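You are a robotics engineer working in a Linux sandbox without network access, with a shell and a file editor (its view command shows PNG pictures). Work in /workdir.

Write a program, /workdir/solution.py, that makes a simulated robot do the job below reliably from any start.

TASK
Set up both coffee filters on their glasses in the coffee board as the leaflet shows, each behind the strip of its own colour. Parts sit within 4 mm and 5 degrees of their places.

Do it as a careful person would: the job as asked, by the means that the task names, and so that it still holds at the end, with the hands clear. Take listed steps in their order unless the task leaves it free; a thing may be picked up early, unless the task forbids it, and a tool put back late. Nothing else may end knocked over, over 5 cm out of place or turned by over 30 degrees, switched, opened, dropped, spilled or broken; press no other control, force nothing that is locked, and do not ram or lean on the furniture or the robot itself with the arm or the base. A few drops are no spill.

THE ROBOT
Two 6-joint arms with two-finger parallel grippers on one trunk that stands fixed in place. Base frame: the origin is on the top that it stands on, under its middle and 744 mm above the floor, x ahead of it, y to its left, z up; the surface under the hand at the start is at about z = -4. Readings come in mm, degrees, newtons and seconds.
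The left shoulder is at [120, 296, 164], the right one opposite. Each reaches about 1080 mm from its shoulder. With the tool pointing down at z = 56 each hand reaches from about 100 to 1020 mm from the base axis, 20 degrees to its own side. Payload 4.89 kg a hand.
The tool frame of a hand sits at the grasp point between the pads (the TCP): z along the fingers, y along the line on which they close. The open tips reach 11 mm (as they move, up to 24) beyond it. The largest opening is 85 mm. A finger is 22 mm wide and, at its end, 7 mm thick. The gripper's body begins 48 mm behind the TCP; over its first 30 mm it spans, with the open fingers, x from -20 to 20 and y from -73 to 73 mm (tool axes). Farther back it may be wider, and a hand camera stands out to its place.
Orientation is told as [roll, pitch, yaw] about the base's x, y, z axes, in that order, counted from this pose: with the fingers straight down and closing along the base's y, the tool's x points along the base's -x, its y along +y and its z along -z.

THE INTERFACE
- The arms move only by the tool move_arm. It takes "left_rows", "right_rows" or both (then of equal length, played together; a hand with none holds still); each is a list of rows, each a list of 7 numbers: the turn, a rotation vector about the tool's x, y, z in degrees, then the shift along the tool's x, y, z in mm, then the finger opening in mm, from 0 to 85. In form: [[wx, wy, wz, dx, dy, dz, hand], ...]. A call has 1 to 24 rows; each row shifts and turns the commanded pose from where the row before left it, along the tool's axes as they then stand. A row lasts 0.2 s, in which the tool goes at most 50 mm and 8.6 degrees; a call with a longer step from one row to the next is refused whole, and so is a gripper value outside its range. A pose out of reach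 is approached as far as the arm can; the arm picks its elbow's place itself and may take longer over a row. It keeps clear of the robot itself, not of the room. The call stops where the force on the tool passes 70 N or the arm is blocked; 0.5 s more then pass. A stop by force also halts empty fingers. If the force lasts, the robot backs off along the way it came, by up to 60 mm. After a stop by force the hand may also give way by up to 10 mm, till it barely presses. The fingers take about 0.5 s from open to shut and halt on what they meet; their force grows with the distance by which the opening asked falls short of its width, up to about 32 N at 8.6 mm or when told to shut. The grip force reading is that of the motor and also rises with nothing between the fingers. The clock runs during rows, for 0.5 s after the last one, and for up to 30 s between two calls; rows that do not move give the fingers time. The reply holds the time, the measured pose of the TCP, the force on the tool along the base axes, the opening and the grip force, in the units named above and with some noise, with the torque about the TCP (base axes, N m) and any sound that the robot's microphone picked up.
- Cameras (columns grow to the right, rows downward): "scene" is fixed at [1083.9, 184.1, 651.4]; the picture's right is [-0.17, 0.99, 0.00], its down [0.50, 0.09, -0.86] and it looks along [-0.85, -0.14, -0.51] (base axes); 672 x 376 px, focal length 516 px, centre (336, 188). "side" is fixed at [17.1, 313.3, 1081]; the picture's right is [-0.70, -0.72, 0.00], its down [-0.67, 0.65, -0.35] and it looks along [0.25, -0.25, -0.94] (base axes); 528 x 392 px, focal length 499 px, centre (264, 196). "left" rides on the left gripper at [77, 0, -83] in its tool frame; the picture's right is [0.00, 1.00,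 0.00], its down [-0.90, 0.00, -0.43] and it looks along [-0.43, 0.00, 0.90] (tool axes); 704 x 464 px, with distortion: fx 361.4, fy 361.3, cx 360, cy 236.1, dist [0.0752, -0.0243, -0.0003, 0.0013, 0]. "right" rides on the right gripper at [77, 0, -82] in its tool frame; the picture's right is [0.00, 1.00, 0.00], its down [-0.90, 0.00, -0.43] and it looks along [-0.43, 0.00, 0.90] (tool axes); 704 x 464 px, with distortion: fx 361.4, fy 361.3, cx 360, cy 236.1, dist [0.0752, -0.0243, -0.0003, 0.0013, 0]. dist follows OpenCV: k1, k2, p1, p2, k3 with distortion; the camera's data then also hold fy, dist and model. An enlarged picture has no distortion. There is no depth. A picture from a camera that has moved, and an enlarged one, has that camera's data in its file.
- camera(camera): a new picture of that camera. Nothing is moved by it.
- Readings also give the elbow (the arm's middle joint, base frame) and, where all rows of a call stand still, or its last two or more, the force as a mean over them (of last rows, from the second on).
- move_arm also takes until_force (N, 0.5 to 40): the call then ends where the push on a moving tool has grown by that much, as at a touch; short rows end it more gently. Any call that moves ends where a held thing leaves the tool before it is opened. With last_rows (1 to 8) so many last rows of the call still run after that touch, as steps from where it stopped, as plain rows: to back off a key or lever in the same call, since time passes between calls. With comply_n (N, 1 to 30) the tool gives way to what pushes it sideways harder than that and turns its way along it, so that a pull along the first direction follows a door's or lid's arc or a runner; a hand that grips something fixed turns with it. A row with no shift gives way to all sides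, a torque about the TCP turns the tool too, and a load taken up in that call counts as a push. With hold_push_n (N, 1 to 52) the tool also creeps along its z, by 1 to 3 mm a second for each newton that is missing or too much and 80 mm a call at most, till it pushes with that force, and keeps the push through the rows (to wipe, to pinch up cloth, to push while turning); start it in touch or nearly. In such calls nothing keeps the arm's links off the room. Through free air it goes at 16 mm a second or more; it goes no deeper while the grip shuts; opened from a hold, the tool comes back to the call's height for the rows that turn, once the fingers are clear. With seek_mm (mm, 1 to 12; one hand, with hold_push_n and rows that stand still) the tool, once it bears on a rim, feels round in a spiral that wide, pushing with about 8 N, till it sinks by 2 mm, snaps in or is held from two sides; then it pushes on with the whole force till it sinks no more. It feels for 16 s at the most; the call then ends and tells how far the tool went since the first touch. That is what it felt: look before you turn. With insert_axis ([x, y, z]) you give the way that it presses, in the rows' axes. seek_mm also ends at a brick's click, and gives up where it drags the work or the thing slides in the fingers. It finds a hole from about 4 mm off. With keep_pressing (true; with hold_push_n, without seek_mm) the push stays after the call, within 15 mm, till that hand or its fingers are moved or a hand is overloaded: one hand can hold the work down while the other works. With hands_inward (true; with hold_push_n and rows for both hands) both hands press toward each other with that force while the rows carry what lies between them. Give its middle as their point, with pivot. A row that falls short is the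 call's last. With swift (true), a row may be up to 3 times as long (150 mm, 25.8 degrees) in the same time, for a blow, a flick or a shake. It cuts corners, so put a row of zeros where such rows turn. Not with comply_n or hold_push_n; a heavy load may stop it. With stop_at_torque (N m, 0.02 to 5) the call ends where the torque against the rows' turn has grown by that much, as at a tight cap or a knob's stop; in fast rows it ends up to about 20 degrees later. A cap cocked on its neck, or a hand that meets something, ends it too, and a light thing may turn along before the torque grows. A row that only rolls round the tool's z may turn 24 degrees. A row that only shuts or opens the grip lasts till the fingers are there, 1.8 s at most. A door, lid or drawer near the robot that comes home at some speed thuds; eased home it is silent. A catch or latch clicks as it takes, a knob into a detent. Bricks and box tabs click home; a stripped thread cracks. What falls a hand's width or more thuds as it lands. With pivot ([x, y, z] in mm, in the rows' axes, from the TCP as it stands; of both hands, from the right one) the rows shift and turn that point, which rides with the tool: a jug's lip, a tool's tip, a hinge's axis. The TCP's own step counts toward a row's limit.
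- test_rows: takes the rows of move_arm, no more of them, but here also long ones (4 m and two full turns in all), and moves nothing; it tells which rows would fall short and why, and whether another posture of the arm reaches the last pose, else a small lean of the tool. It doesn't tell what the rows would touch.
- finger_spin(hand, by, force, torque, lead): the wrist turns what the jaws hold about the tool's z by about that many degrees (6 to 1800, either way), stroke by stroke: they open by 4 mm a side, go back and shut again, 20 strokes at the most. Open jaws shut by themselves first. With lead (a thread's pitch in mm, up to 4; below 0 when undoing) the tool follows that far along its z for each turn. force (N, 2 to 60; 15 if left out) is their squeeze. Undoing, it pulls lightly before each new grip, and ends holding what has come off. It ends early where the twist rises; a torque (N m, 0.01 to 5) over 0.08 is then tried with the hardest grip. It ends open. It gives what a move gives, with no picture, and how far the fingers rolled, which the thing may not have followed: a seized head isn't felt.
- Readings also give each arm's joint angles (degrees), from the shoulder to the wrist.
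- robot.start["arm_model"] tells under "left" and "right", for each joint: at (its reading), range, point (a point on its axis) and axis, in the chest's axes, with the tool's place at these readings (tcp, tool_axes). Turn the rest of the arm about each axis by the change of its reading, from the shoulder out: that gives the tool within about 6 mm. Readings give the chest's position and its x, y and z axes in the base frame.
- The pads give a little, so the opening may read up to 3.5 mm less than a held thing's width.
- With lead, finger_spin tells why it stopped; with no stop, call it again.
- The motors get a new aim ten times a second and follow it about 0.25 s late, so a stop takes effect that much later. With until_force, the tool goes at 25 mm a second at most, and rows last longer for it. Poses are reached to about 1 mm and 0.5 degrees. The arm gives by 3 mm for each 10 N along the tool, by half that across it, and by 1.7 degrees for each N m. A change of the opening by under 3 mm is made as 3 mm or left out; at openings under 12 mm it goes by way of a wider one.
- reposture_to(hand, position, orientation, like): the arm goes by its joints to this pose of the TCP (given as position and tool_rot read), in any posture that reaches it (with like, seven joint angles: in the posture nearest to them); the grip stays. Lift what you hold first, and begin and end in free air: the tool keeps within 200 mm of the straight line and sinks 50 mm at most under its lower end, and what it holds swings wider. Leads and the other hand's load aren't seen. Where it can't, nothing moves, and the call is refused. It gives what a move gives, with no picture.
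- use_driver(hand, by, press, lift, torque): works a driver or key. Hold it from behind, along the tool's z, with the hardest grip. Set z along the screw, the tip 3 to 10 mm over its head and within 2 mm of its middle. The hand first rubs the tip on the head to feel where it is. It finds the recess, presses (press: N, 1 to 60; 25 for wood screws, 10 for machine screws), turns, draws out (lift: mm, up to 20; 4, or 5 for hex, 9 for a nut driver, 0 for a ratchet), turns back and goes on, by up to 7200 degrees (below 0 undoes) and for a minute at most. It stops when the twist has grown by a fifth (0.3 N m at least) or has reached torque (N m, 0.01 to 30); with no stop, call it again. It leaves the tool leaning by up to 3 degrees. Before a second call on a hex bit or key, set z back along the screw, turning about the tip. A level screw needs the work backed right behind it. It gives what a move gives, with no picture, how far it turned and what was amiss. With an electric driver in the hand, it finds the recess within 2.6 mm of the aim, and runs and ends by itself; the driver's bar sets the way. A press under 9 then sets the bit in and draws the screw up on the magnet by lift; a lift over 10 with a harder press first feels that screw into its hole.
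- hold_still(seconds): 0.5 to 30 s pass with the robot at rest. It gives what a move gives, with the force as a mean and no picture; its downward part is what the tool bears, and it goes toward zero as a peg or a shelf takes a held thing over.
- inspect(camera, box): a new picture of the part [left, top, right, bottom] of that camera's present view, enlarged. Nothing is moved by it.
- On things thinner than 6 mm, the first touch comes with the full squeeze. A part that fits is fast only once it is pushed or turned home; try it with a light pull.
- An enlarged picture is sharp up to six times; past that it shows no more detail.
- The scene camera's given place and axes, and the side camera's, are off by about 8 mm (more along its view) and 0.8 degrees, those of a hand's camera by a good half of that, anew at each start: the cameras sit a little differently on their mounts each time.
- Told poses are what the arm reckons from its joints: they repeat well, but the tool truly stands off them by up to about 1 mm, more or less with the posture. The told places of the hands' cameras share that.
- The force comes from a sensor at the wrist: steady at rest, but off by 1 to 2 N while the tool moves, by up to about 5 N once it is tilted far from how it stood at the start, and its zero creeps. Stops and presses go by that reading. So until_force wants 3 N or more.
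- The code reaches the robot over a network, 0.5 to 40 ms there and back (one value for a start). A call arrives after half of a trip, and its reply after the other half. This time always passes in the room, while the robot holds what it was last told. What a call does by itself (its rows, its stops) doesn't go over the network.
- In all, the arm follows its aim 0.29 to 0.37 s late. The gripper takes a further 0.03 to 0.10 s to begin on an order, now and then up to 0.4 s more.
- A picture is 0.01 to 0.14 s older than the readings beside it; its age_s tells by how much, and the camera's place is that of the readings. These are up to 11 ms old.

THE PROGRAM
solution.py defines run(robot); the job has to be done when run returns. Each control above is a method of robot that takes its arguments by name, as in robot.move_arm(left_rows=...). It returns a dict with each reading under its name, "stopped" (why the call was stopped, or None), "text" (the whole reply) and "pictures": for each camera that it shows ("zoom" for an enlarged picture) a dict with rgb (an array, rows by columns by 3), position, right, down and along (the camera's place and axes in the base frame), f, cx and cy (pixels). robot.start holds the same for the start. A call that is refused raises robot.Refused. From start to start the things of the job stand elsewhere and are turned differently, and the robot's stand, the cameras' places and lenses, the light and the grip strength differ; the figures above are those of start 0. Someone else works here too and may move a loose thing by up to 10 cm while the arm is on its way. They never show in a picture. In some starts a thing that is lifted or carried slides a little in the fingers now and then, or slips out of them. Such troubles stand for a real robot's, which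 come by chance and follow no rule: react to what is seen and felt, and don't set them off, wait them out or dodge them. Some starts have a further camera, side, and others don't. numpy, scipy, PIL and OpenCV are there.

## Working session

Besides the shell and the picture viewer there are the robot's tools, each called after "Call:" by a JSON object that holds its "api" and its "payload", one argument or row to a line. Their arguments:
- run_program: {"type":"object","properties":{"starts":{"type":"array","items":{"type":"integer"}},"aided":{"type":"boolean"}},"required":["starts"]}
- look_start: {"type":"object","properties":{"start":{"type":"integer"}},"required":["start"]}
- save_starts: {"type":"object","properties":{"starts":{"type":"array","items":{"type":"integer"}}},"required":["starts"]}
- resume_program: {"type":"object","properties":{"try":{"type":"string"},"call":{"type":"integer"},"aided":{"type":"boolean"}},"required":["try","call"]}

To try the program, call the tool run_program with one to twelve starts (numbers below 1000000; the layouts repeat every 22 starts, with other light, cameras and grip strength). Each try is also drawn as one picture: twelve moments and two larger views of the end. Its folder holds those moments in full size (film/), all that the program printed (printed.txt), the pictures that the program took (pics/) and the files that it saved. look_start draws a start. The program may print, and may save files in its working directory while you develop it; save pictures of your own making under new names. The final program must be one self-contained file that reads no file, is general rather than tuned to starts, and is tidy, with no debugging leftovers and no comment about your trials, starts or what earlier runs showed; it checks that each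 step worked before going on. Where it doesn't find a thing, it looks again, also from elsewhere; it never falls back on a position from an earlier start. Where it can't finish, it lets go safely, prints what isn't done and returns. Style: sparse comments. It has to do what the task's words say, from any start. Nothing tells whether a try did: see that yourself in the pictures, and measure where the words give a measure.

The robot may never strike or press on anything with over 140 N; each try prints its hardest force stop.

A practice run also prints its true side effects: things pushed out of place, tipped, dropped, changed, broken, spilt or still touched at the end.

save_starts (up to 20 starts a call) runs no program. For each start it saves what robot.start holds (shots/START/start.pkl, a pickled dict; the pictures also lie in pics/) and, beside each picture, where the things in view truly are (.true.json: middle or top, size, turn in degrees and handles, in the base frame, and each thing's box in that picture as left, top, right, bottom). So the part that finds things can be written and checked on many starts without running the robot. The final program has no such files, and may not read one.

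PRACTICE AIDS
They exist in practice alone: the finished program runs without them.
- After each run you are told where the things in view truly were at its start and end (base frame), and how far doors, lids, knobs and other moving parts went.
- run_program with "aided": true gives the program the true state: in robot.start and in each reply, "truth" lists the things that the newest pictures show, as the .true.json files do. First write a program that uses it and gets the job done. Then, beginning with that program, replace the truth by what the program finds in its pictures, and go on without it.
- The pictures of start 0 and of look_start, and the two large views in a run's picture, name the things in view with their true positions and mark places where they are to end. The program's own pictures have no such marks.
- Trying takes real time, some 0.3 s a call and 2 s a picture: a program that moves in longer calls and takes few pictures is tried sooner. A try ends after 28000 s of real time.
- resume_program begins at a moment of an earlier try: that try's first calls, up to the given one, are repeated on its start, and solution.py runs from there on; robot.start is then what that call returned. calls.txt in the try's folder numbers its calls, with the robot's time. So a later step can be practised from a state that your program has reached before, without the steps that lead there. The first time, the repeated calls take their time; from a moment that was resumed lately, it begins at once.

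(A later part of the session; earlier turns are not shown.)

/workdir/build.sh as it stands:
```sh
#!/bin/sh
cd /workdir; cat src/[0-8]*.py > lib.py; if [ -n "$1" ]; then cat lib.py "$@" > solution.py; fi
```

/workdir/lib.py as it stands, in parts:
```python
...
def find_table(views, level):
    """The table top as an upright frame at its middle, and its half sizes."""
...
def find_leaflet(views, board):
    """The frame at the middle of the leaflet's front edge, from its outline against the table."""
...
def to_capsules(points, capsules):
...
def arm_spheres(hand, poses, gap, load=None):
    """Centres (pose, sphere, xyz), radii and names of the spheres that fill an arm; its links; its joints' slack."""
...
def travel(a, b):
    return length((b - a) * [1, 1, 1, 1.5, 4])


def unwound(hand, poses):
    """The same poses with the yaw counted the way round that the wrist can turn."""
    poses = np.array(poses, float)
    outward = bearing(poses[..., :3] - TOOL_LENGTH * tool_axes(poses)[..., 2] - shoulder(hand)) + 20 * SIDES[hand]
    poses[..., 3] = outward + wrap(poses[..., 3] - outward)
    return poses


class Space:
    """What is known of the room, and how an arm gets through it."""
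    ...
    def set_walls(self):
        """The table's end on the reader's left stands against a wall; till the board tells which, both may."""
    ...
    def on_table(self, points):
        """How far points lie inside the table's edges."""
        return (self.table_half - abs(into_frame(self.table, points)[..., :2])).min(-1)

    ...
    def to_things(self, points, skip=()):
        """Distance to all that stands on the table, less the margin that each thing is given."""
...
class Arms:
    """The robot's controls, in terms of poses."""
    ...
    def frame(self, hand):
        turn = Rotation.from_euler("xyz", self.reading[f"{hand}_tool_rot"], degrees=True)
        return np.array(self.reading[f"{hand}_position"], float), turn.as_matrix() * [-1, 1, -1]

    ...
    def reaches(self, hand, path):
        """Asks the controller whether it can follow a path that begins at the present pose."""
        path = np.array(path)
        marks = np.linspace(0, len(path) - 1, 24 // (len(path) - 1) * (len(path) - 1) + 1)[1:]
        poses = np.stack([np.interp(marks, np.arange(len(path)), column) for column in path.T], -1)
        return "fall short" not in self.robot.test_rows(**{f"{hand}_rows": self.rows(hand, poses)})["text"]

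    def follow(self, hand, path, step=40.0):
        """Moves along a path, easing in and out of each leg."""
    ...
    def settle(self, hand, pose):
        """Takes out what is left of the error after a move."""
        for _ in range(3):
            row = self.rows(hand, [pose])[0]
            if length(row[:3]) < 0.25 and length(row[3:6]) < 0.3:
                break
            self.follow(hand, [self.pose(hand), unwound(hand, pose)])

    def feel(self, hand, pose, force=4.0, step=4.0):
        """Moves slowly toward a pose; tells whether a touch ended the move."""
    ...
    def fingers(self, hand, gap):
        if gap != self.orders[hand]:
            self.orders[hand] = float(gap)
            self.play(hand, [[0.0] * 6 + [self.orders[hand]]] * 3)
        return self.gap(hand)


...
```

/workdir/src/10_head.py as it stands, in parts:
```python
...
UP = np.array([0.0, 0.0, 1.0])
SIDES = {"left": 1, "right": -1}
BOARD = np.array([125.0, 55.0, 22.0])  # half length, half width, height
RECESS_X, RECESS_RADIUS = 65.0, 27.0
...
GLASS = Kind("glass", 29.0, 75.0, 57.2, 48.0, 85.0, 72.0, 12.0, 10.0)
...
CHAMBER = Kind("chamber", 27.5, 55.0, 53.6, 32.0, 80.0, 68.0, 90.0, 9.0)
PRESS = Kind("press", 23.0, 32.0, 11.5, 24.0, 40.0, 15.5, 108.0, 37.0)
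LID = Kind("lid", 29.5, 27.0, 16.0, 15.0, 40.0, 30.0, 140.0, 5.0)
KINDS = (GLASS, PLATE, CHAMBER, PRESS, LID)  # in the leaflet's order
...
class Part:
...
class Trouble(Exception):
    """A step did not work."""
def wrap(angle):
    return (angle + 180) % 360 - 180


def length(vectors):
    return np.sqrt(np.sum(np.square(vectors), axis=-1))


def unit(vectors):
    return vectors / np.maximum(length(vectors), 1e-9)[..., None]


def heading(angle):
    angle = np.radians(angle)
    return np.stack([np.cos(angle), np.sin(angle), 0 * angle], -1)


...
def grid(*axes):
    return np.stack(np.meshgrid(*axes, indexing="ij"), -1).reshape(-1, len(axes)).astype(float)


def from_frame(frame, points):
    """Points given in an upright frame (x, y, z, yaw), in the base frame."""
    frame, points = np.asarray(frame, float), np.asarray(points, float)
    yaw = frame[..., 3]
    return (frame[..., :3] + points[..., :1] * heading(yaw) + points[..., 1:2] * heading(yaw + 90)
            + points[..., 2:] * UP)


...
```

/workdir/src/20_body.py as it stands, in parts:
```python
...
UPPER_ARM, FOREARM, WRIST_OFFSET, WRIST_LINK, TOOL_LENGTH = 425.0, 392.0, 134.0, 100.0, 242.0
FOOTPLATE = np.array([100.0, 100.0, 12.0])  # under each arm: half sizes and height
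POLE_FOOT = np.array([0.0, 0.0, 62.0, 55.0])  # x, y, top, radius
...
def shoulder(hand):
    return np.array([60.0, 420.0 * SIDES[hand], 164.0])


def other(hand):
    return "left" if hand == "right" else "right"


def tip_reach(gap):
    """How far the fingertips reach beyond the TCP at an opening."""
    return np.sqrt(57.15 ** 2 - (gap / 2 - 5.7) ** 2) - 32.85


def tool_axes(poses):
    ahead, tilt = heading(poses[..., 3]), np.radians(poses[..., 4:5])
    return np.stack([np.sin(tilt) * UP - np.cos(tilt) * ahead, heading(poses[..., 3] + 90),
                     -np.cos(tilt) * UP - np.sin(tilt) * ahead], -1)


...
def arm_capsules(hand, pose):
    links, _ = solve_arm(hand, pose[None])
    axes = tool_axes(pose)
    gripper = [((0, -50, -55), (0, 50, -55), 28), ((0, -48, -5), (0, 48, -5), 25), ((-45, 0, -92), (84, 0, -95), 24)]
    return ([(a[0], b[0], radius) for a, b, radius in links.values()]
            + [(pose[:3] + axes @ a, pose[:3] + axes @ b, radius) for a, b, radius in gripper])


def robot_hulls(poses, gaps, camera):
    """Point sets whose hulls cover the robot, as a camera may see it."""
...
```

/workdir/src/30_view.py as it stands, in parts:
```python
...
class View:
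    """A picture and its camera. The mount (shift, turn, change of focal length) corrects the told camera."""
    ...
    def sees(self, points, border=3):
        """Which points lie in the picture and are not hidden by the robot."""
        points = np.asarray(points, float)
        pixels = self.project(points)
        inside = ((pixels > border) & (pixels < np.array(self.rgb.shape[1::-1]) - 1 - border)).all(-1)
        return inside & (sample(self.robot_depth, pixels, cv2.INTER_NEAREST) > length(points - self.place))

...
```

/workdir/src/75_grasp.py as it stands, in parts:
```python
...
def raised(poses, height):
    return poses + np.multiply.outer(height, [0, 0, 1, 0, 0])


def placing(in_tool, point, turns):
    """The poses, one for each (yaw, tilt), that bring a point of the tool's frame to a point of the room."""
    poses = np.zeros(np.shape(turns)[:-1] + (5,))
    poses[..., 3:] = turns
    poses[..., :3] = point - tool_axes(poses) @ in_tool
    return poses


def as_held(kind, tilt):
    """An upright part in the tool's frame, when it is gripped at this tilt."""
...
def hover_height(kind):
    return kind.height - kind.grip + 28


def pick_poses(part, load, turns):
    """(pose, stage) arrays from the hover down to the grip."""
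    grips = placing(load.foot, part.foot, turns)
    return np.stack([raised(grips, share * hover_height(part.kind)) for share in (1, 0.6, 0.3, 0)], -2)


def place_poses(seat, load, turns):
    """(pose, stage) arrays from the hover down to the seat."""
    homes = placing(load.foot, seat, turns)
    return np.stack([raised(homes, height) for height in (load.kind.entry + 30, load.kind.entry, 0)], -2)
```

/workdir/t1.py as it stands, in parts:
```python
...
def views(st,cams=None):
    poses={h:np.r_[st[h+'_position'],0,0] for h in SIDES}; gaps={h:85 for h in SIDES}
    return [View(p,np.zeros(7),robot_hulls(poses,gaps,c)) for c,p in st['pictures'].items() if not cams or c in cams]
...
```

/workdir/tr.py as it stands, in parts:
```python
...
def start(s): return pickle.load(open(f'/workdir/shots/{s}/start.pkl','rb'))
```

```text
   gold plate [216. 357.] r0:22@-180 r10:20@20 r-10:37@-180 l20:3@-30 r20:26@20 l-20:13@170 r-20:41@-180 l30:20@-20 r30:40@0 l-30:27@170 r-30:33@-180 l40:30@-10 r40:35@0 l-40:11@140 r-40:11@-180 l50:18@-30 r50:18@-30
   gold lid [ 128. -311.] l0:-2@-80 l10:-2@120 l-10:-1@-90 l20:-2@120 l-20:1@-90 l30:4@90 r30:4@90 l-30:4@-90 r-30:4@-90 l40:5@90 r40:5@90 l-40:5@-90 r-40:5@-90 l50:0@80 r50:5@90 r-50:0@-70
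layout 4 [array([-2.]), array([111.])]
   silver plate [ 187. -279.] l0:45@-120 l10:31@80 l-10:49@-130 l20:42@70 r20:28@60 l-20:48@-130 r-20:35@-140 l30:44@40 r30:44@50 l-30:33@-150 r-30:33@-130 l40:35@30 r40:35@30 l-40:11@-180 r-40:11@-130 l50:18@10 r50:18@10
   silver lid [222. 396.] r0:13@-180 r10:30@-70 r-10:34@140 l20:18@-40 r20:33@-60 l-20:32@170 r-20:47@-180 l30:37@-40 r30:41@-20 l-30:46@170 r-30:50@-180 l40:48@-10 r40:48@-10 l-40:30@110 r-40:30@100 l50:36@-30 r50:36@-60 l-50:6@90 r-50:6@70
   gold plate [ 25. 240.] r0:43@110 r10:35@120 r-10:32@-50 r20:29@-40 r-20:27@150 r30:28@-30 r-30:25@160 l40:13@-80 r40:23@-20 l-40:10@50 r-40:11@160 l50:17@-140 r50:13@-20
   gold press [ 89. 145.] r0:18@-180 r10:46@-10 r-10:46@170 l20:42@-70 r20:53@110 l-20:18@150 r-20:53@-70 l30:49@-20 r30:49@-20 l-30:37@170 r-30:43@-170 l40:44@0 r40:44@0 l-40:35@-170 r-40:35@-170 l50:40@10 r50:40@10 l-50:10@-170 r-50:10@-170
layout 5 [array([30.]), array([111.])]
   silver plate [  97. -253.] l0:34@-70 l10:25@-60 l-10:43@-80 l20:24@50 r20:3@90 l-20:35@-110 r-20:16@-110 l30:30@60 r30:38@100 l-30:22@-130 r-30:32@-80 l40:26@60 r40:35@80 l-40:11@-140 r-40:11@-90 l50:18@50 r50:18@50
   silver chamber [103. 212.] r0:63@80 r10:64@-30 l-10:4@-180 r-10:68@140 l20:23@-60 r20:68@-40 l-20:24@170 r-20:65@140 l30:63@-70 r30:66@-40 l-30:48@100 r-30:59@160 l40:52@-80 r40:56@-30 l-40:33@90 r-40:41@-180 l50:46@-20 r50:46@20 l-50:18@20 r-50:18@-180
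   gold plate [194. 425.] r-10:5@170 r-20:19@-180 l30:0@-20 r30:4@-10 l-30:20@-180 r-30:20@-180 l40:13@0 r40:12@-10 l-40:11@-180 r-40:11@170 l50:18@0 r50:13@-10
   gold lid [ 231. -413.] l0:11@-180 l10:30@60 l-10:32@-150 l20:40@50 r20:21@30 l-20:50@-160 r-20:34@-180 l30:48@20 r30:41@20 l-30:52@-170 r-30:52@-180 l40:51@20 r40:53@0 l-40:30@-170 r-40:30@-170 l50:36@40 r50:36@-40 l-50:6@-170 r-50:6@-170
layout 6 [array([-20.]), array([111.])]
   coffee glass [338. 118.] l0:4@-180 r0:74@40 l10:22@-50 r10:72@40 l-10:22@130 r-10:73@40 l20:42@-40 r20:65@40 l-20:40@120 r-20:72@40 l30:44@-10 r30:62@-150 l-30:39@110 r-30:65@30 l40:42@-20 r40:57@-110 l-40:37@100 r-40:47@20 l50:37@170 r50:44@-80 l-50:33@110 r-50:33@110
   silver plate [ 165. -520.] r30:7@-20 r-30:22@140 r40:23@-40 r-40:11@130 r50:17@-40
   silver press [ 170. -338.] l0:5@-100 l10:5@-20 l-10:7@-170 l20:6@-10 l-20:6@170 r-20:4@-140 l30:5@-20 r30:1@50 l-30:5@160 r-30:2@-140 l40:4@-20 r40:1@40 l-40:4@160 r-40:1@-140 l50:0@60 r50:0@60 l-50:0@-90 r-50:0@-90
   silver lid [273. 287.] l0:6@-160 r0:66@-180 l10:17@-10 r10:64@-90 l-10:13@160 r-10:64@-180 l20:16@-10 r20:63@-90 l-20:8@150 r-20:63@-150 l30:17@-10 r30:59@-40 l-30:14@150 r-30:52@150 l40:27@-50 r40:53@-30 l-40:26@140 r-40:30@30 l50:36@-40 r50:36@-40 l-50:6@70 r-50:6@30
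   gold plate [149. 120.] r0:49@-180 r10:49@-80 r-10:49@-150 l20:12@-80 r20:48@-30 l-20:12@100 r-20:48@-150 l30:36@-40 r30:44@-30 l-30:30@100 r-30:33@-150 l40:35@-40 r40:35@-40 l-40:11@-170 r-40:11@-170 l50:18@-90 r50:18@-90
   gold press [453. 300.] l0:0@-160 r0:75@-100 l10:20@-70 r10:73@-100 l-10:20@110 r-10:73@-50 l20:27@-70 r20:70@-180 l-20:27@110 r-20:70@-40 l30:36@-50 r30:65@-180 l-30:36@130 r-30:58@-30 l40:44@-130 r40:54@-160 l-40:35@30 r-40:35@-30 l50:40@-150 r50:31@-180 l-50:10@30 r-50:10@-30
   gold lid [ 294. -501.] r0:-2@-180 r10:52@-20 r-10:52@160 l20:26@70 r20:63@-30 l-20:26@-110 r-20:63@-180 l30:28@50 r30:59@-40 l-30:28@-130 r-30:52@-180 l40:29@50 r40:53@-70 l-40:29@-140 r-40:30@-180 l50:30@50 r50:36@-90 l-50:6@-140 r-50:6@-180
layout 7 [array([3.]), array([111.])]
   silver plate [ 186. -297.] l0:26@-120 l10:18@-110 l-10:25@-110 l20:23@70 r20:10@50 l-20:23@-110 r-20:9@-120 l30:17@70 r30:17@70 l-30:16@-110 r-30:16@-110 l40:12@0 r40:12@0 l-40:7@-180 r-40:4@-130 l50:5@-10 r50:5@-10
   silver lid [99. 26.] l10:4@-20 r10:4@-20 l-10:-1@-130 r-10:-1@-130 l20:11@-10 r20:11@-10 l-20:10@-150 r-20:10@-150 l30:20@10 r30:20@10 l-30:20@-170 r-30:20@-170 l40:20@10 r40:20@10 l-40:11@-150 r-40:11@-150 l50:20@10 r50:20@10 l-50:6@-140 r-50:2@130
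   gold plate [298. 308.] r0:49@-160 l10:49@-30 r10:49@-150 l-10:45@130 r-10:49@-170 l20:48@-60 r20:48@-150 l-20:38@130 r-20:42@-90 l30:44@-10 r30:42@-60 l-30:30@130 r-30:33@-150 l40:35@0 r40:26@-140 l-40:11@60 r-40:11@60 l50:18@-60 r50:9@-70
   gold press [174. 213.] r0:68@0 l10:22@20 r10:71@-170 l-10:23@-170 r-10:71@10 l20:30@-50 r20:61@170 l-20:39@-160 r-20:61@-10 l30:35@-100 r30:45@170 l-30:35@80 r-30:45@-10 l40:29@-100 r40:37@50 l-40:31@50 r-40:34@-10 l50:26@-100 r50:28@60 l-50:10@30 r-50:10@-10
   gold lid [ 158. -203.] l0:37@-90 l10:37@-90 r10:35@90 l-10:37@90 r-10:35@-90 l20:36@-80 r20:35@80 l-20:35@-100 r-20:35@-100 l30:32@70 r30:32@70 l-30:32@-110 r-30:33@-40 l40:30@60 r40:30@60 l-40:22@10 r-40:30@-30 l50:18@70 r50:19@70 l-50:6@-100 r-50:6@-100
layout 8 [array([-20.]), array([51.])]
   silver chamber [192. 414.] r0:-2@-140 r10:-1@-60 r-10:10@140 r20:7@-60 r-20:22@150 l30:4@-30 r30:12@-50 l-30:9@160 r-30:32@170 l40:23@-30 r40:28@-10 l-40:23@150 r-40:32@170 l50:22@-30 r50:32@-10 l-50:18@140 r-50:18@140
   gold lid [ 189. -290.] l0:34@-130 l10:25@-110 l-10:35@-130 l20:35@50 r20:28@60 l-20:35@-130 r-20:35@-130 l30:36@50 r30:36@50 l-30:32@-140 r-30:32@-140 l40:37@40 r40:37@40 l-40:17@160 r-40:10@-100 l50:30@30 r50:30@30 l-50:2@-160 r-50:6@-50
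layout 9 [array([22.]), array([111.])]
   silver plate [-106. -249.] l0:11@-180 l10:38@-10 r10:33@130 l-10:38@170 r-10:33@-50 l20:42@0 r20:48@110 l-20:34@-180 r-20:48@-40 l30:36@0 r30:44@100 l-30:23@-170 r-30:33@-130 l40:29@0 r40:35@110 l-40:11@-170 r-40:11@-140 l50:18@0 r50:18@100
   silver chamber [276. 421.] r0:27@-180 l10:35@-20 r10:47@-30 l-10:40@-170 r-10:47@150 l20:47@-30 r20:67@-30 l-20:55@140 r-20:65@160 l30:40@-30 r30:66@-20 l-30:39@110 r-30:58@90 l40:36@-30 r40:50@-20 l-40:36@100 r-40:41@90 l50:26@-30 r50:35@-20 l-50:18@90 r-50:12@160
   silver press [  67. -266.] l0:23@-50 l10:24@30 l-10:31@-60 l20:29@30 r20:13@120 l-20:36@-110 r-20:26@-80 l30:33@60 r30:32@120 l-30:35@-120 r-30:46@-90 l40:34@50 r40:42@90 l-40:14@-130 r-40:34@-50 l50:26@50 r50:27@80 r-50:10@-50
   gold chamber [ 182. -321.] l0:23@-100 l10:17@-10 l-10:28@-130 l20:19@0 r20:10@70 l-20:23@-110 r-20:13@-120 l30:19@70 r30:19@70 l-30:15@-180 r-30:15@-110 l40:7@70 r40:7@70 l-40:7@-110 r-40:7@-110 l50:6@130 r50:0@10 l-50:6@-50 r-50:6@-60
   gold press [ 90. 283.] r0:10@60 r10:12@-20 r-10:19@60 r20:17@-140 l-20:3@110 r-20:29@90 l30:9@-90 r30:20@-50 l-30:25@100 r-30:27@100 l40:32@-90 r40:23@-60 l-40:32@90 r-40:23@120 l50:33@-90 r50:24@-60 l-50:10@30 r-50:10@120
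   gold lid [ 186. -221.] l0:26@-50 l10:25@130 r10:23@110 l-10:27@-60 r-10:23@-70 l20:24@130 r20:29@110 l-20:29@-70 r-20:29@-70 l30:21@90 r30:29@100 l-30:29@-80 r-30:29@-80 l40:25@90 r40:25@90 l-40:9@-110 r-40:19@-40 l50:15@80 r50:15@80 l-50:3@-120 r-50:6@-40
layout 10 [array([12.]), array([99.])]
   silver plate [ 251. -385.] l0:26@-180 l10:41@50 l-10:44@-150 l20:41@40 r20:31@20 l-20:36@-150 r-20:31@-160 l30:28@40 r30:31@-10 l-30:25@-150 r-30:25@-150 l40:16@40 r40:35@-30 l-40:11@-150 r-40:11@-170 l50:2@50 r50:18@-50
   silver press [ -52. -275.] l0:38@-70 l10:25@70 l-10:28@-60 l20:18@40 r20:27@140 l-20:18@-140 r-20:35@-60 l30:18@30 r30:36@120 l-30:18@-150 r-30:32@-50 l40:19@30 r40:37@120 l-40:19@-150 r-40:31@-50 l50:17@30 r50:38@120 l-50:7@-150 r-50:10@-40
   silver lid [246. 333.] r0:42@-90 l10:17@-30 r10:47@-90 l-10:18@170 r-10:47@90 l20:35@-60 r20:47@-90 l-20:35@120 r-20:47@90 l30:31@10 r30:40@-90 l-30:32@90 r-30:33@-160 l40:28@0 r40:33@-90 l-40:22@120 r-40:30@-180 l50:25@-10 r50:31@0 l-50:6@120 r-50:6@-180
   gold plate [236. 227.] r0:49@-90 l10:44@-70 r10:49@-90 l-10:41@110 r-10:49@70 l20:48@-80 r20:48@-90 l-20:44@70 r-20:44@70 l30:38@-80 r30:44@-90 l-30:32@50 r-30:28@30 l40:26@-80 r40:35@-90 l-40:11@-130 r-40:11@0 l50:18@-90 r50:18@-30
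   gold lid [ 127. -232.] l0:53@-100 l10:45@-80 r10:6@70 l-10:52@-100 r-10:11@-120 l20:47@80 r20:42@90 l-20:47@-100 r-20:47@-100 l30:41@80 r30:41@80 l-30:31@-110 r-30:31@-110 l40:30@70 r40:32@80 l-40:18@140 r-40:22@-40 l50:20@-180 r50:15@60 l-50:6@0 r-50:6@-40
layout 11 [array([111.]), array([-11.])]
   coffee glass [ 170. -257.] l0:57@-90 l10:46@-80 r10:25@80 l-10:58@-90 r-10:33@-130 l20:55@90 r20:47@90 l-20:58@-90 r-20:51@-100 l30:57@90 r30:44@80 l-30:57@-90 r-30:57@-90 l40:49@80 r40:44@70 l-40:36@-120 r-40:40@-60 l50:42@80 r50:42@70 l-50:32@150 r-50:25@-50
   silver press [194. 383.] r0:8@-150 r10:8@40 r-10:15@-160 r20:8@-70 l-20:3@170 r-20:23@-180 l30:12@-40 r30:18@10 l-30:22@-180 r-30:24@-180 l40:22@-10 r40:25@0 l-40:22@170 r-40:25@-180 l50:27@0 r50:27@0 l-50:10@160 r-50:10@-180
   gold plate [  27. -103.] r0:7@70 r10:0@-30 r-10:17@130 l20:6@-40 r20:3@-30 l-20:24@130 r-20:3@150 l30:24@-100 r30:0@-20 l-30:20@130 r-30:0@160 l40:27@-90 r40:3@-20 l-40:11@70 l50:14@-50 r50:0@-20
   gold press [ 200. -345.] l0:17@-30 l10:18@-20 l-10:20@160 l20:23@-10 r20:4@60 l-20:24@170 r-20:11@-170 l30:26@-10 r30:9@20 l-30:26@170 r-30:9@-160 l40:28@0 r40:25@0 l-40:28@-180 r-40:7@-160 l50:31@0 r50:31@0 l-50:10@-180 r-50:0@-150
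layout 12 [array([45.]), array([111.])]
   coffee glass [230. 358.] r0:31@-180 l10:8@-50 r10:30@20 l-10:20@160 r-10:50@150 l20:32@-50 r20:38@10 l-20:46@160 r-20:46@150 l30:41@-30 r30:42@-20 l-30:33@140 r-30:33@140 l40:27@-40 r40:27@-40 l-40:23@130 r-40:23@130 l50:16@20 r50:15@-50 l-50:15@130 r-50:18@60
   silver press [ 88. -22.] l-10:2@-180 r-10:2@-180 l20:3@0 r20:3@0 l-20:9@170 r-20:9@170 l30:9@-10 r30:9@-10 l-30:9@170 r-30:9@170 l40:10@-10 r40:10@-10 l-40:10@170 r-40:10@170 l50:11@-10 r50:11@-10 l-50:7@160 r-50:7@160
   gold plate [ 34. 218.] r0:26@-180 r10:48@50 r-10:47@-50 l20:39@-110 r20:45@-20 l-20:35@60 r-20:45@160 l30:40@-80 r30:44@-30 l-30:33@30 r-30:33@150 l40:35@-70 r40:35@-30 l-40:11@10 r-40:11@-160 l50:18@-140 r50:18@-40
   gold press [256. 511.] l10:31@10 l-10:35@-150 l20:59@10 r20:28@-70 l-20:70@-160 r-20:28@110 l30:61@20 r30:47@-60 l-30:58@-180 r-30:30@130 l40:53@10 r40:42@-40 l-40:35@-180 r-40:35@140 l50:40@0 r50:36@-40 l-50:10@-180 r-50:10@130
layout 13 [array([1.]), array([74.])]
   silver chamber [227. 328.] r0:33@130 l10:6@-40 r10:31@50 l-10:19@170 r-10:34@130 l20:35@-50 r20:35@-50 l-20:35@130 r-20:35@130 l30:32@-50 r30:32@-50 l-30:32@130 r-30:32@130 l40:30@-60 r40:30@-60 l-40:23@150 r-40:27@50 l50:26@-60 r50:26@-70 l-50:15@70 r-50:18@60
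   gold plate [258. 456.] r10:29@-50 r-10:25@110 l20:32@0 r20:40@-70 l-20:41@-160 r-20:17@110 l30:40@30 r30:31@-70 l-30:33@-180 r-30:14@110 l40:35@20 r40:20@-70 l-40:11@-180 r-40:11@110 l50:18@-10 r50:9@-20
   gold press [181. 623.] l10:44@40 l-10:40@-150 l20:46@0 l-20:48@-170 l30:33@-20 l-30:54@-180 l40:20@-30 l-40:35@-180 l50:14@10 r50:4@-70 l-50:10@-180
layout 14 [array([0.]), array([111.])]
   coffee glass [239. 195.] r0:37@60 l10:23@-10 r10:36@50 l-10:23@-180 r-10:37@60 l20:37@50 r20:37@50 l-20:37@-130 r-20:35@60 l30:36@50 r30:36@50 l-30:33@-130 r-30:34@60 l40:28@50 r40:29@170 l-40:34@60 r-40:33@70 l50:23@-90 r50:26@170 l-50:25@30 r-50:27@-10
   silver lid [234. 400.] r0:16@-180 r10:36@-60 r-10:37@140 l20:26@-30 r20:43@-60 l-20:40@-180 r-20:54@170 l30:44@-30 r30:52@-20 l-30:52@160 r-30:52@160 l40:53@-10 r40:53@-20 l-40:30@150 r-40:30@150 l50:36@-30 r50:36@-40 l-50:6@90 r-50:6@60
   gold plate [ 11. 161.] r10:12@60 r-10:12@-120 l20:23@-70 r20:48@40 l-20:4@40 r-20:48@-140 l30:26@-60 r30:44@20 l-30:21@30 r-30:33@-170 l40:25@-10 r40:35@10 l-40:11@0 r-40:11@-180 l50:18@-20 r50:18@-20
layout 15 [array([28.]), array([97.])]
   coffee glass [253. 118.] r0:51@-80 l10:21@-50 r10:52@100 l-10:21@120 r-10:52@-80 l20:49@-80 r20:53@100 l-20:49@100 r-20:53@-80 l30:48@-80 r30:51@90 l-30:48@100 r-30:53@-80 l40:48@-80 r40:52@90 l-40:36@80 r-40:40@-60 l50:42@-80 r50:43@80 l-50:28@-140 r-50:30@-60
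   silver plate [ 313. -371.] l0:49@-180 l10:49@10 r10:48@10 l-10:49@-170 r-10:48@-170 l20:48@90 r20:48@-60 l-20:45@-170 r-20:48@120 l30:37@20 r30:44@-70 l-30:33@-170 r-30:33@100 l40:25@20 r40:35@-80 l-40:11@-170 r-40:11@-160 l50:17@10 r50:18@-90
   gold plate [266. 219.] l0:7@-150 r0:29@-60 l10:24@40 r10:34@120 l-10:24@-140 r-10:38@-60 l20:42@50 r20:44@110 l-20:42@-130 r-20:48@-90 l30:42@50 r30:44@60 l-30:33@-130 r-30:33@-90 l40:35@50 r40:35@50 l-40:11@-130 r-40:11@-90 l50:18@30 r50:18@30
   gold chamber [ 218. -249.] l0:60@-140 r0:0@-150 l10:62@60 r10:47@60 l-10:62@-140 r-10:50@-140 l20:64@60 r20:64@50 l-20:64@-130 r-20:64@-130 l30:60@40 r30:60@40 l-30:50@-90 r-30:50@-90 l40:47@30 r40:47@30 l-40:41@-80 r-40:41@-80 l50:35@20 r50:35@20 l-50:14@160 r-50:18@-80
layout 16 [array([-7.]), array([111.])]
   coffee glass [239. 108.] r0:68@70 r10:67@-100 r-10:70@70 l20:25@-60 r20:68@-100 l-20:25@110 r-20:69@70 l30:47@-40 r30:69@-100 l-30:43@110 r-30:61@60 l40:48@-30 r40:59@-100 l-40:36@70 r-40:45@150 l50:47@-30 r50:47@-30 l-50:30@0 r-50:33@150
   silver plate [  51. -157.] l10:27@-30 r10:45@70 l-10:27@150 r-10:28@-30 l20:31@10 r20:35@60 l-20:31@-170 r-20:33@-20 l30:33@10 r30:39@0 l-30:29@130 r-30:26@-20 l40:35@10 r40:35@0 l-40:11@-150 r-40:11@-20 l50:18@-50 r50:18@-10
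   silver press [  36. -287.] l0:3@-120 l10:6@160 l-10:12@-120 l20:10@40 l-20:19@-100 r-20:1@-80 l30:15@60 r30:12@130 l-30:15@-120 r-30:21@-90 l40:14@50 r40:22@100 l-40:14@-130 r-40:19@-70 l50:14@50 r50:20@70 l-50:10@-140 r-50:10@-60
   silver lid [ 85. 194.] r0:38@-180 r10:64@0 r-10:64@-130 r20:63@0 r-20:55@-40 r30:55@0 r-30:45@-30 l40:29@-80 r40:41@0 l-40:4@90 r-40:30@-20 l50:36@-60 r50:29@0 l-50:6@30 r-50:6@-180
   gold press [204. 260.] r0:63@130 r10:55@-80 l-10:17@-160 r-10:57@140 l20:11@0 r20:61@-40 l-20:19@-160 r-20:57@150 l30:22@10 r30:50@-10 l-30:0@140 r-30:50@170 l40:24@0 r40:49@-10 l-40:15@130 r-40:35@-180 l50:34@-20 r50:40@-10 l-50:10@60 r-50:10@-180
layout 17 [array([8.]), array([111.])]
   silver plate [ 211. -370.] l0:16@160 l10:13@-30 l-10:31@-180 l20:19@-20 l-20:36@-180 l30:30@0 r30:14@30 l-30:33@-180 r-30:29@-170 l40:35@0 r40:29@10 l-40:11@-180 r-40:11@-160 l50:18@0 r50:18@-20
   gold plate [ 49. 166.] r10:36@50 r-10:36@-130 l20:29@-90 r20:48@10 l-20:8@40 r-20:45@-70 l30:35@-20 r30:44@20 l-30:33@20 r-30:33@-50 l40:29@-40 r40:32@20 l-40:11@0 r-40:11@-50 l50:18@-50 r50:18@-50
   gold press [169. 260.] r0:51@100 l10:11@-70 r10:40@80 l-10:19@140 r-10:52@100 l20:26@-60 r20:51@-80 l-20:26@120 r-20:52@100 l30:44@-60 r30:49@-70 l-30:32@100 r-30:34@80 l40:32@-80 r40:32@-80 l-40:28@70 r-40:25@-140 l50:20@-20 r50:23@30 l-50:10@70 r-50:10@-150
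   gold lid [ 254. -520.] r10:27@-20 r-10:28@140 l20:25@70 r20:58@-20 l-20:25@-110 r-20:63@150 l30:46@60 r30:59@-50 l-30:46@-120 r-30:52@-180 l40:53@50 r40:53@-80 l-40:30@-130 r-40:30@-180 l50:36@40 r50:36@-100 l-50:6@-140 r-50:6@-180
layout 18 [array([80.]), array([44.])]
   silver plate [-45. 106.] l0:9@-50 l10:3@150 l-10:21@-100 l20:9@140 l-20:23@-50 l30:19@140 r30:19@70 l-30:19@-40 r-30:13@-120 l40:23@140 r40:31@100 l-40:11@-40 r-40:9@-120 l50:18@140 r50:11@60
   gold lid [105. -24.] l0:-2@20 r0:-2@20 l10:6@20 r10:6@20 l-10:2@140 r-10:4@130 l20:14@20 r20:13@-30 l-20:15@-170 r-20:15@170 l30:23@-10 r30:19@-20 l-30:18@-170 r-30:11@140 l40:23@0 r40:8@-50 l-40:17@-170 r-40:8@130 l50:15@0 r50:8@-50 l-50:4@-170 r-50:6@130
layout 19 [array([-0.]), array([79.])]
   silver plate [  64. -276.] l0:6@-60 l10:-1@-50 l-10:15@-80 l20:1@50 l-20:22@-100 l30:14@70 r30:10@110 l-30:14@-110 r-30:29@-90 l40:7@60 r40:22@90 l-40:7@-120 r-40:11@-100 l50:4@50 r50:18@80
   silver press [ 284. -417.] l0:31@-180 l10:44@30 r10:40@10 l-10:44@-150 r-10:42@170 l20:46@30 r20:64@10 l-20:46@-150 r-20:70@-180 l30:47@30 r30:65@-10 l-30:47@-150 r-30:58@-170 l40:48@40 r40:58@0 l-40:35@-160 r-40:35@-170 l50:40@30 r50:40@0 l-50:10@-160 r-50:10@-160
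   silver lid [169. 210.] r0:66@-150 r10:64@-90 r-10:64@-160 l20:16@30 r20:63@-90 l-20:18@-150 r-20:63@-180 l30:21@20 r30:59@-10 l-30:27@-160 r-30:52@-180 l40:40@-60 r40:53@-20 l-40:27@110 r-40:30@-180 l50:36@-60 r50:36@-60 l-50:3@30 r-50:6@-180
   gold plate [135.  72.] l0:1@-180 r0:33@170 l10:20@-110 r10:32@-20 l-10:18@150 r-10:39@170 l20:35@-20 r20:38@80 l-20:33@160 r-20:47@-150 l30:38@-10 r30:39@50 l-30:33@-180 r-30:33@-180 l40:34@-10 r40:35@40 l-40:11@-180 r-40:11@-180 l50:18@-50 r50:18@-50
   gold chamber [ 158. -581.] r10:12@-40 r-10:22@110 r20:33@-40 r-20:49@120 r30:44@-60 r-30:50@120 l40:2@60 r40:58@-70 l-40:2@-120 r-40:41@130 l50:21@50 r50:47@-100 l-50:18@-130 r-50:18@-180
layout 20 [array([-11.]), array([16.])]
   silver plate [ 126. -583.] r20:11@-60 r-20:20@100 r30:28@-70 r-30:33@110 r40:35@-90 r-40:11@110 r50:18@-120
   coffee glass [ 121. -274.] l0:26@-70 l10:22@10 l-10:36@-70 l20:31@10 r20:9@100 l-20:48@-90 r-20:18@-110 l30:33@40 r30:31@100 l-30:48@-100 r-30:40@-110 l40:44@70 r40:46@80 l-40:36@-120 r-40:48@-80 l50:38@60 r50:42@70 l-50:27@-170 r-50:33@-80
layout 21 [array([7.]), array([58.])]
   silver plate [ 110. -220.] l0:49@-110 l10:46@-130 l-10:46@-150 l20:45@50 r20:39@80 l-20:38@30 r-20:32@-70 l30:38@40 r30:37@110 l-30:33@10 r-30:33@-70 l40:26@-10 r40:23@100 l-40:11@-180 r-40:11@-70 l50:18@0 r50:14@0
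   silver chamber [207. 157.] l0:5@-180 r0:54@-40 l10:29@-20 r10:59@130 l-10:28@170 r-10:59@-50 l20:35@-50 r20:49@150 l-20:30@-160 r-20:56@-40 l30:29@-130 r30:45@110 l-30:38@50 r-30:50@-30 l40:31@-160 r40:34@90 l-40:31@20 r-40:38@-30 l50:23@-170 r50:29@80 l-50:18@10 r-50:18@-30
   coffee glass [ 229. -319.] l0:47@-180 l10:52@-20 r10:28@60 l-10:64@-150 r-10:38@-150 l20:60@-20 r20:43@50 l-20:56@-150 r-20:56@-150 l30:51@-30 r30:51@30 l-30:43@-140 r-30:43@-140 l40:42@90 r40:41@30 l-40:41@-70 r-40:37@-80 l50:41@90 r50:29@30 l-50:27@-140 r-50:22@-130
   gold press [151. 280.] r0:30@90 r10:21@80 r-10:31@90 l20:1@-60 r20:28@-90 l-20:19@140 r-20:32@90 l30:22@-50 r30:33@-90 l-30:5@130 r-30:30@80 l40:20@-40 r40:20@-40 l-40:12@80 r-40:19@150 l50:19@-100 r50:19@-30 l-50:10@50 r-50:10@-180
   gold lid [ 227. -470.] l10:15@40 l-10:15@-140 l20:36@30 r20:27@10 l-20:36@-150 r-20:40@160 l30:43@30 r30:44@0 l-30:34@-150 r-30:52@-180 l40:36@30 r40:52@-10 l-40:24@-150 r-40:30@-180 l50:26@30 r50:36@-60 l-50:6@-150 r-50:6@-180
real	0m23.697s
user	0m24.040s
sys	0m0.260s
```

```bash
cd /workdir; sed -i 's/24.0, 40.0, 15.5, 108.0/24.0, 40.0, 14.5, 108.0/' src/10_head.py
cat >> src/75_grasp.py <<'E'


def sight_poses(point, distance, turns, angle=12.0):
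    """Poses from which the hand's camera sees a point, this far from the fingers' direction."""
    return placing(CAMERA_PLACE + distance * heading(90 + angle)[[0, 2, 1]], point, turns)


def spread_poses(hand, reaches, heights, rolls, tilts=(0,)):
    """Poses all round an arm's base."""
    out, swing, z, roll, tilt = grid(reaches, np.arange(-160, 161, 16), heights, rolls, tilts).T
    return unwound(hand, np.c_[(shoulder(hand) + out[:, None] * heading(swing))[:, :2], z, swing + roll, tilt])


def in_sight(poses, points):
    """(pose, point) array: which points the hand's camera would see well, from above."""
    axes = tool_axes(poses)
    rays = unit(points - (poses[:, :3] + axes @ CAMERA_PLACE)[:, None])
    x, y, z = np.moveaxis(rays @ axes, -1, 0)
    return (rays[..., 2] < -0.78) & (x < 0.02 * z) & (x > -0.52 * z) & (abs(y) < 0.72 * z)
E
sed -i 's/^FOOTPLATE = /CAMERA_PLACE = np.array([77.0, 0.0, -83.0])  # in the tool'"'"'s frame\nFOOTPLATE = /' src/20_body.py
cat > src/78_pilot.py <<'E'


class Pilot:
    """Takes a hand to a pose by a clear way, with the other arm out of it."""

    def __init__(self, arms, space):
        self.arms, self.space = arms, space
        self.loads = dict.fromkeys(SIDES)

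    def clearance(self, hand, poses, gap=None, load=None, skip=()):
        """The room at poses of any shape, the other arm left aside."""
        gap = self.arms.gap(hand) if gap is None else gap
        room = self.space.clearance(hand, poses.reshape(-1, 5), gap, load or self.loads[hand], skip=skip)
        return room.reshape(poses.shape[:-1])

    def route(self, hand, goal, idle):
        return self.space.route(hand, self.arms.pose(hand), goal, self.arms.gap(hand), self.loads[hand], idle)

    def drive(self, hand, goal, then=()):
        path = self.route(hand, goal, self.arms.pose(other(hand)))
        if not self.arms.reaches(hand, path + [unwound(hand, pose) for pose in then[-1:]]):
            raise Trouble(f"the {hand} arm does not reach {goal[:3].round()}")
        self.arms.follow(hand, path, 30.0 if self.loads[hand] else 42.0)

    def go(self, hand, goal, then=()):
        """then: poses that are to follow, for which room is made as well."""
        path = self.route(hand, goal, None)
        way = np.vstack([np.linspace(a, b, int(travel(a, b) / 70) + 2) for a, b in zip(path, path[1:])])
        self.make_way(hand, np.array([path[0], goal, *then]), way)
        self.drive(hand, goal, then)

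    def go_to_first(self, hand, goals):
        for goal in goals[:4]:
            try:
                self.go(hand, goal)
                return goal
            except Trouble:
                continue
        raise Trouble(f"the {hand} arm gets to none of the poses that would do")

    def make_way(self, hand, stops, way):
        idle = other(hand)
        centres, radii, *_ = arm_spheres(hand, np.vstack([stops, way]), 85.0, self.loads[hand])
        centres, radii = centres[:, radii > 7], radii[radii > 7]

        def merit(pose):
            room = (to_capsules(centres, arm_capsules(idle, pose)) - radii).min(1)
            return min(room[:len(stops)].min(), 70) + 0.3 * np.clip(room.min(), 0, 70)

        here = self.arms.pose(idle)
        present = merit(here)
        if present > 75:
            return
        poses = spread_poses(idle, (330, 430, 540, 680), (330, 470, 600), (20 * SIDES[idle],))
        poses = poses[self.clearance(idle, poses) > 8]
        aside = np.minimum(length(poses[:, :2] - way[len(way) // 2, :2]), 600)
        merits = np.array([merit(pose) for pose in poses])
        order = np.argsort(0.004 * travel(poses, here) - 0.02 * aside - merits)
        for k in order[merits[order] > present + 3][:4]:
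            try:
                self.drive(idle, poses[k])
                return
            except Trouble:
                continue

    def best(self, hand, poses, extra=0.0, least=3.0):
        """The poses that are clear, the roomiest and nearest first."""
        poses = unwound(hand, poses)
        room = self.clearance(hand, poses)
        order = np.argsort(0.02 * travel(poses, self.arms.pose(hand)) - np.minimum(room, 20) + extra)
        return poses[order[room[order] > least]]
E
cat > src/80_job.py <<'E'


# ---------------------------------------------------------------- the job

YAWS = np.arange(-180.0, 180.0, 10.0)


class Job:
    def __init__(self, robot):
        self.arms, self.space = Arms(robot), Space()
        self.pilot = Pilot(self.arms, self.space)
        self.eyes = Eyes(self.arms, self.space)
        self.stacks = {"silver": [], "gold": []}
        self.spots = self.interest = None

    def run(self):
        self.get_bearings()
        for kind, colour in itertools.product(KINDS, self.stacks):
            self.set_up(kind, colour)

    def undone(self):
        return [f"the {kind.name} of the {colour} filter"
                for colour, stack in self.stacks.items() for kind in KINDS[len(stack):]]

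    # Finding things

    def get_bearings(self):
        space = self.space
        self.eyes.begin()
        self.spots = grid(np.arange(-400, 900, 30), np.arange(-900, 900, 30), [30])
        self.interest = np.ones(len(self.spots))
        if not self.search(lambda: space.board is not None, space.table[:3]):
            raise Trouble("the coffee board is not to be seen")
        space.unknown_height = GLASS.height + 15
        for hand in sorted(SIDES, key=lambda hand: length(self.arms.pose(hand)[:2] - space.board[:2])):
            self.calibrate(hand)
        self.touch_board(hand)
        self.search(lambda: len(space.parts) >= 2 * len(KINDS), space.board[:3])
        space.unknown_height = 0.0

    def search(self, found, middle, width=400.0):
        """Looks over the table, most keenly round the middle given, till found() holds."""
        for heights in ((330, 430), (220, 300)):
            for _ in range(12):
                if found() or not self.look_further(middle, width, heights):
                    break
            if found():
                return True
            self.interest[:] = 1
        return False

    def look_further(self, middle, width, heights):
        space, spots = self.space, self.spots
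        worth = self.interest * (space.on_table(spots) > 15) * (space.to_things(spots, [*space.parts, "board"]) > 18)
        worth *= 0.1 + np.exp(-(length(spots - middle) / width) ** 2)
        spots, worth = spots[worth > 0.01], worth[worth > 0.01]
        choices = []
        for hand in SIDES:
            poses = spread_poses(hand, (270, 370, 480, 600, 720), heights, np.arange(-140, 141, 56), (0, 20))
            gains = in_sight(poses, spots) @ worth / (1 + travel(poses, self.arms.pose(hand)) / 2500)
            order = np.argsort(-gains)[:500]
            order = order[(self.pilot.clearance(hand, poses[order]) > 12) & (gains[order] > 0.1)]
            choices += [(gains[k], hand, poses[k]) for k in order[:3]]
        for _, hand, pose in sorted(choices, key=lambda choice: -choice[0]):
            self.interest[in_sight(pose[None], self.spots)[0]] *= 0.5
            try:
                self.pilot.go(hand, pose)
            except Trouble:
                continue
            view = self.eyes.look(hand)
            around = self.spots[:, None] + 25 * heading(np.arange(0.0, 360, 90))
            self.interest[view.sees(around).all(1) & (unit(view.place - self.spots)[:, 2] > 0.78)] *= 0.05
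            return True
        return False

    def calibrate(self, hand):
        """Shows the board to a hand's camera from several sides, which tells how the camera sits."""
        middle, used = self.space.board[:3] + BOARD[2] * UP, []
        for distance, angle, tilt in ((330, 22, 0), (210, 12, 25), (230, 18, -15), (240, 12, 0)):
            poses = sight_poses(middle, distance, grid(YAWS, [tilt]), angle)
            apart = np.min([abs(wrap(YAWS - yaw)) for yaw in used] + [0 * YAWS + 70], 0)
            try:
                used.append(self.pilot.go_to_first(hand, self.pilot.best(hand, poses, -0.2 * apart))[3])
            except Trouble:
                continue
            self.eyes.look(hand)

    def touch_board(self, hand):
        """Feels the height of the board with the shut fingertips."""
        arms = self.arms
        top = self.space.board[:3] + BOARD[2] * UP
        self.space.unknown_height = 0.0
        poses = placing(tip_reach(0) * UP, top + 20 * UP, grid(YAWS, [0]))
        hand = max((hand, other(hand)), key=lambda one: min(self.pilot.clearance(one, poses, 0).max(), 15))
        arms.fingers(hand, 0)
        pose = self.pilot.go_to_first(hand, raised(self.pilot.best(hand, poses), 70))
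        arms.follow(hand, [pose, raised(pose, -70)])
        if arms.feel(hand, raised(pose, -110)):
            self.eyes.feel_level(arms.pose(hand)[2] - tip_reach(0) - BOARD[2])
        arms.follow(hand, [arms.pose(hand), pose])
        arms.fingers(hand, 85)

    def loose(self, kind, colour):
        placed = sum(self.stacks.values(), [])
        return [part for part in self.space.parts
                if part.kind is kind and part not in placed and (kind is GLASS or part.colour == colour)]

    def seat(self, kind, colour):
        """Where the foot of a filter's next part belongs."""
        stack = self.stacks[colour]
        below = stack[min(len(stack), KINDS.index(PRESS)) - 1].foot if stack else self.eyes.recess(colour)
        return np.r_[below[:2], self.space.level + kind.seat]

    # Handling

    def set_up(self, kind, colour):
        spent = []
        for _ in range(6):
            try:
                seat = self.seat(kind, colour)
                if not self.search(lambda: self.loose(kind, colour), seat):
                    raise Trouble("it is not to be seen")
                part = min(self.loose(kind, colour), key=lambda part: length(part.foot - seat))
                hand = self.pick(part, seat, spent)
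                self.place(hand, part, colour)
                return
            except Trouble as trouble:
                print(f"{colour} {kind.name}: {trouble}")
                self.recover()
        raise Trouble(f"the {kind.name} of the {colour} filter would not go in")

    def grasps(self, part, seat):
        """Ways to take a part so that it can be set on the seat: (hand, load, poses), best first."""
        kind, found = part.kind, []
        for tilt, hand in itertools.product((0, 10, -10, 20, -20, 30, -30, 40, -40), SIDES):
            cost = abs(tilt) * (0.5 if tilt > 0 else 0.6) + (20 if kind is PRESS and abs(tilt) > 10 else 0)
            if len(found) > 3 and sorted(way[0] for way in found)[3] < cost - 25:
                continue
            load, turns = as_held(kind, tilt), grid(YAWS, [tilt])
            picks = unwound(hand, pick_poses(part, load, turns))
            rooms = np.minimum(self.pilot.clearance(hand, picks, kind.opening, skip=(part, "table")).min(1), 25)
            if rooms.max() < -3:
                continue
            places = unwound(hand, place_poses(seat, load, turns))
            under = [one for one in self.space.parts if length((one.foot - seat)[:2]) < 15]
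            ends = np.minimum(self.pilot.clearance(hand, places, kind.release, skip=[part, *under]).min(1), 25)
            turning = abs(picks[:, None, 0, 3] - places[:, 0, 3]) + travel(picks[:, :1], self.arms.pose(hand)) / 4
            costs = (cost - np.minimum.outer(rooms, ends) - 0.1 * np.add.outer(rooms, ends) + 0.01 * turning
                     + 0.004 * length(part.foot - shoulder(hand)) + 5)
            i, j = np.unravel_index(costs.argmin(), costs.shape)
            if min(rooms[i], ends[j]) > -3:
                found.append((costs[i, j], hand, load, np.vstack([places[j], picks[i]])))
        return [way[1:] for way in sorted(found, key=lambda way: way[0])]

    def pick(self, part, seat, spent):
        arms, kind = self.arms, part.kind
        for hand, load, poses in self.grasps(part, seat):
            try:
                arms.fingers(hand, kind.opening)
                self.pilot.go(hand, raised(poses[-1], hover_height(kind)), poses)
                break
            except Trouble as trouble:
                print("  way failed", trouble)
        else:
            raise Trouble("neither hand gets at it")
        self.eyes.look(hand)
        grip = placing(load.foot, part.foot, poses[-1, 3:])
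        if part not in self.space.parts or length(grip - poses[-1]) > 6:
            raise Trouble("it is not where it was")
        arms.settle(hand, raised(grip, hover_height(kind) - 16))
        if arms.feel(hand, grip, 6.0) and arms.pose(hand)[2] > grip[2] + 1.5:
            raise Trouble("the fingers met something on the way down")
        self.eyes.look(hand)
        place, axes = arms.frame(hand)
        gap = arms.fingers(hand, max(kind.width - 10, 0))
        if abs(gap - kind.width) > 3:
            raise Trouble("the fingers did not close on it")
        load.foot, load.axis = (part.foot - place) @ axes * [1, 0, 1], UP @ axes
        self.space.parts.remove(part)
        self.pilot.loads[hand] = load
        arms.follow(hand, [arms.pose(hand), raised(grip, hover_height(kind))], 20)
        self.eyes.check_load(hand, load)
        return hand

    def place(self, hand, part, colour):
        arms, kind, load, stack = self.arms, part.kind, self.pilot.loads[hand], self.stacks[colour]
        turns = grid(YAWS, [np.degrees(np.arctan2(load.axis[0], -load.axis[2]))])
        seat = self.seat(kind, colour)
        rooms = self.pilot.clearance(hand, place_poses(seat, load, turns), kind.release, skip=[*stack, "board"]).min(1)
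        sights = np.vstack([sight_poses(seat + kind.entry * UP, distance, turns, 6) for distance in (205, 245, 295)])
        extra = np.add.outer([0, 5, 10], -2 * np.minimum(rooms, 20)).ravel()
        turn = self.pilot.go_to_first(hand, self.pilot.best(hand, sights, extra))[3:]
        self.eyes.look(hand)
        poses = place_poses(self.seat(kind, colour), load, turn)
        self.pilot.go(hand, poses[0], poses)
        self.eyes.check_load(hand, load)
        home = poses[-1]
        arms.settle(hand, raised(home, kind.entry + 8))
        touched = arms.feel(hand, raised(home, -5))
        print("  touched", touched, (arms.pose(hand) - home).round(1))
        if arms.pose(hand)[2] > home[2] + 2.5:
            raise Trouble("it does not go home")
        arms.fingers(hand, kind.release)
        self.pilot.loads[hand] = None
        part.foot = self.seat(kind, colour)
        self.space.parts.append(part)
        stack.append(part)
        arms.follow(hand, [arms.pose(hand), raised(home, hover_height(kind) + 20)], 15)
        arms.fingers(hand, 85)
        self.eyes.look(hand)

    def recover(self):
        for hand in SIDES:
            here = self.arms.pose(hand)
            if self.pilot.loads[hand]:
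                raise Trouble("stop")
            if here[2] < 150:
                self.arms.fingers(hand, min(85, self.arms.gap(hand) + 15))
                self.arms.follow(hand, [here, raised(here, 50)], 20)


def run(robot):
    job = Job(robot)
    try:
        job.run()
    except Trouble as trouble:
        print(f"Stopped: {trouble}. Not done: {', '.join(job.undone())}.")
E
cat > dev_rec.py <<'E'


import pickle, time, traceback
class Rec:
    def __init__(s, robot):
        s.r = robot; s.start = robot.start; s.Refused = robot.Refused; s.log = []; s.last = robot.start; s.n = 0
        s.truth = robot.start.get('truth'); s.tag = ''; s.keep('start', robot.start)
    def keep(s, name, o):
        for c, p in (o.get('pictures') or {}).items():
            s.log.append(dict(n=s.n, cam=c, tag=s.tag, where=[f.name for f in traceback.extract_stack()[-7:-2]], truth=o.get('truth'),
                              reading={k: v for k, v in s.last.items() if k.startswith(('left', 'right', 'time'))}))
    def __getattr__(s, name):
        def call(**kw):
            s.n += 1
            o = getattr(s.r, name)(**kw)
            if 'left_position' in o and name != 'test_rows': s.last = o
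            if o.get('pictures'): s.truth = o.get('truth'); s.keep(name, o)
            odd = [l for l in o['text'].split('\n') if not l.startswith(('left_', 'right_', 'time', 'chest'))]
            if name == 'move_arm' and odd and 'until_force' not in kw or name == 'test_rows' and 'short' in o['text']: print('  #', s.n, name, str(odd)[:300])
            return o
        return call
plain_run = run
def run(robot):
    r = Rec(robot); t = time.time(); c = time.process_time()
    old = Job.set_up
    def set_up(self, kind, colour):
        r.tag = f'{colour} {kind.name}'; print(r.tag, 'call', r.n, 't', r.last['time']); old(self, kind, colour)
    Job.set_up = set_up
    try: plain_run(r)
    finally:
        Job.set_up = old
        pickle.dump(r.log, open('log.pkl', 'wb')); print('real', round(time.time() - t), 'cpu', round(time.process_time() - c))
E
cat > dev_truth.py <<'E'


class Eyes:
    def __init__(s, arms, space): s.arms, s.space, s.views = arms, space, []; s.held = None
    def view(s, c, p):
        return View(p, np.zeros(7), robot_hulls({h: s.arms.pose(h) for h in SIDES}, {h: s.arms.gap(h) for h in SIDES}, c))
    def begin(s):
        s.views = [s.view(c, p) for c, p in s.arms.robot.start['pictures'].items()]
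        s.space.table, s.space.table_half = find_table(s.views, -4); s.space.set_walls()
    def recess(s, colour): return from_frame(s.space.board, [RECESS_X * (1 if colour == 'gold' else -1), 0, 0])
    def feel_level(s, z): print('level felt', round(z, 2), 'true', s.space.level)
    def look(s, hand):
        o = s.arms.robot.camera(camera=hand); v = s.view(hand, o['pictures'][hand]); sp = s.space
        for t in o['truth']:
            f = np.r_[t['centre'][:2], t['foot_top_z'][0]]; n = t['name'].split(); kind = {K.name: K for K in KINDS}.get(n[-1])
            if n[-1] == 'board':
                new = sp.board is None
                if not new and length(sp.board[:3] - f) > 1.5: print('  board moved', f - sp.board[:3])
                sp.board = np.r_[f, t['yaw']]; sp.level = f[2]
                if new:
                    s.views.append(v); sp.leaflet = find_leaflet(s.views, sp.board); sp.set_walls()
            if kind and not (f[2] > sp.level + 8 and length(f - s.arms.pose(hand)[:3]) < 80 and s.arms.orders[hand] < kind.width):
                same = [p for p in sp.parts if p.kind is kind and p.colour == n[0] and (kind is not GLASS or length(p.foot - f) < 110)]
                if same:
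                    p = min(same, key=lambda p: length(p.foot - f))
                    if length(p.foot - f) > 1.5 or t['tilt']: print('  moved', t['name'], (f - p.foot).round(1), t['tilt'])
                    p.foot = f
                elif v.sees(f + 20 * UP, 30): sp.parts.append(Part(kind, f, n[0]))
        return v
    def check_load(s, hand, load):
        o = s.arms.robot.camera(camera=hand); place, axes = s.arms.frame(hand)
        t = min((t for t in o['truth'] if load.kind.name in t['name']), key=lambda t: length(t['centre'] - place))
        d = (t['centre'] - place) @ axes - load.foot - load.axis * load.kind.height / 2
        print('  load', hand, s.arms.pose(hand)[3:].round(), d.round(1), t['tilt'], s.arms.gap(hand))
E
./build.sh dev_truth.py dev_rec.py; python3 -c "import solution"
```

```text
(no output)
```

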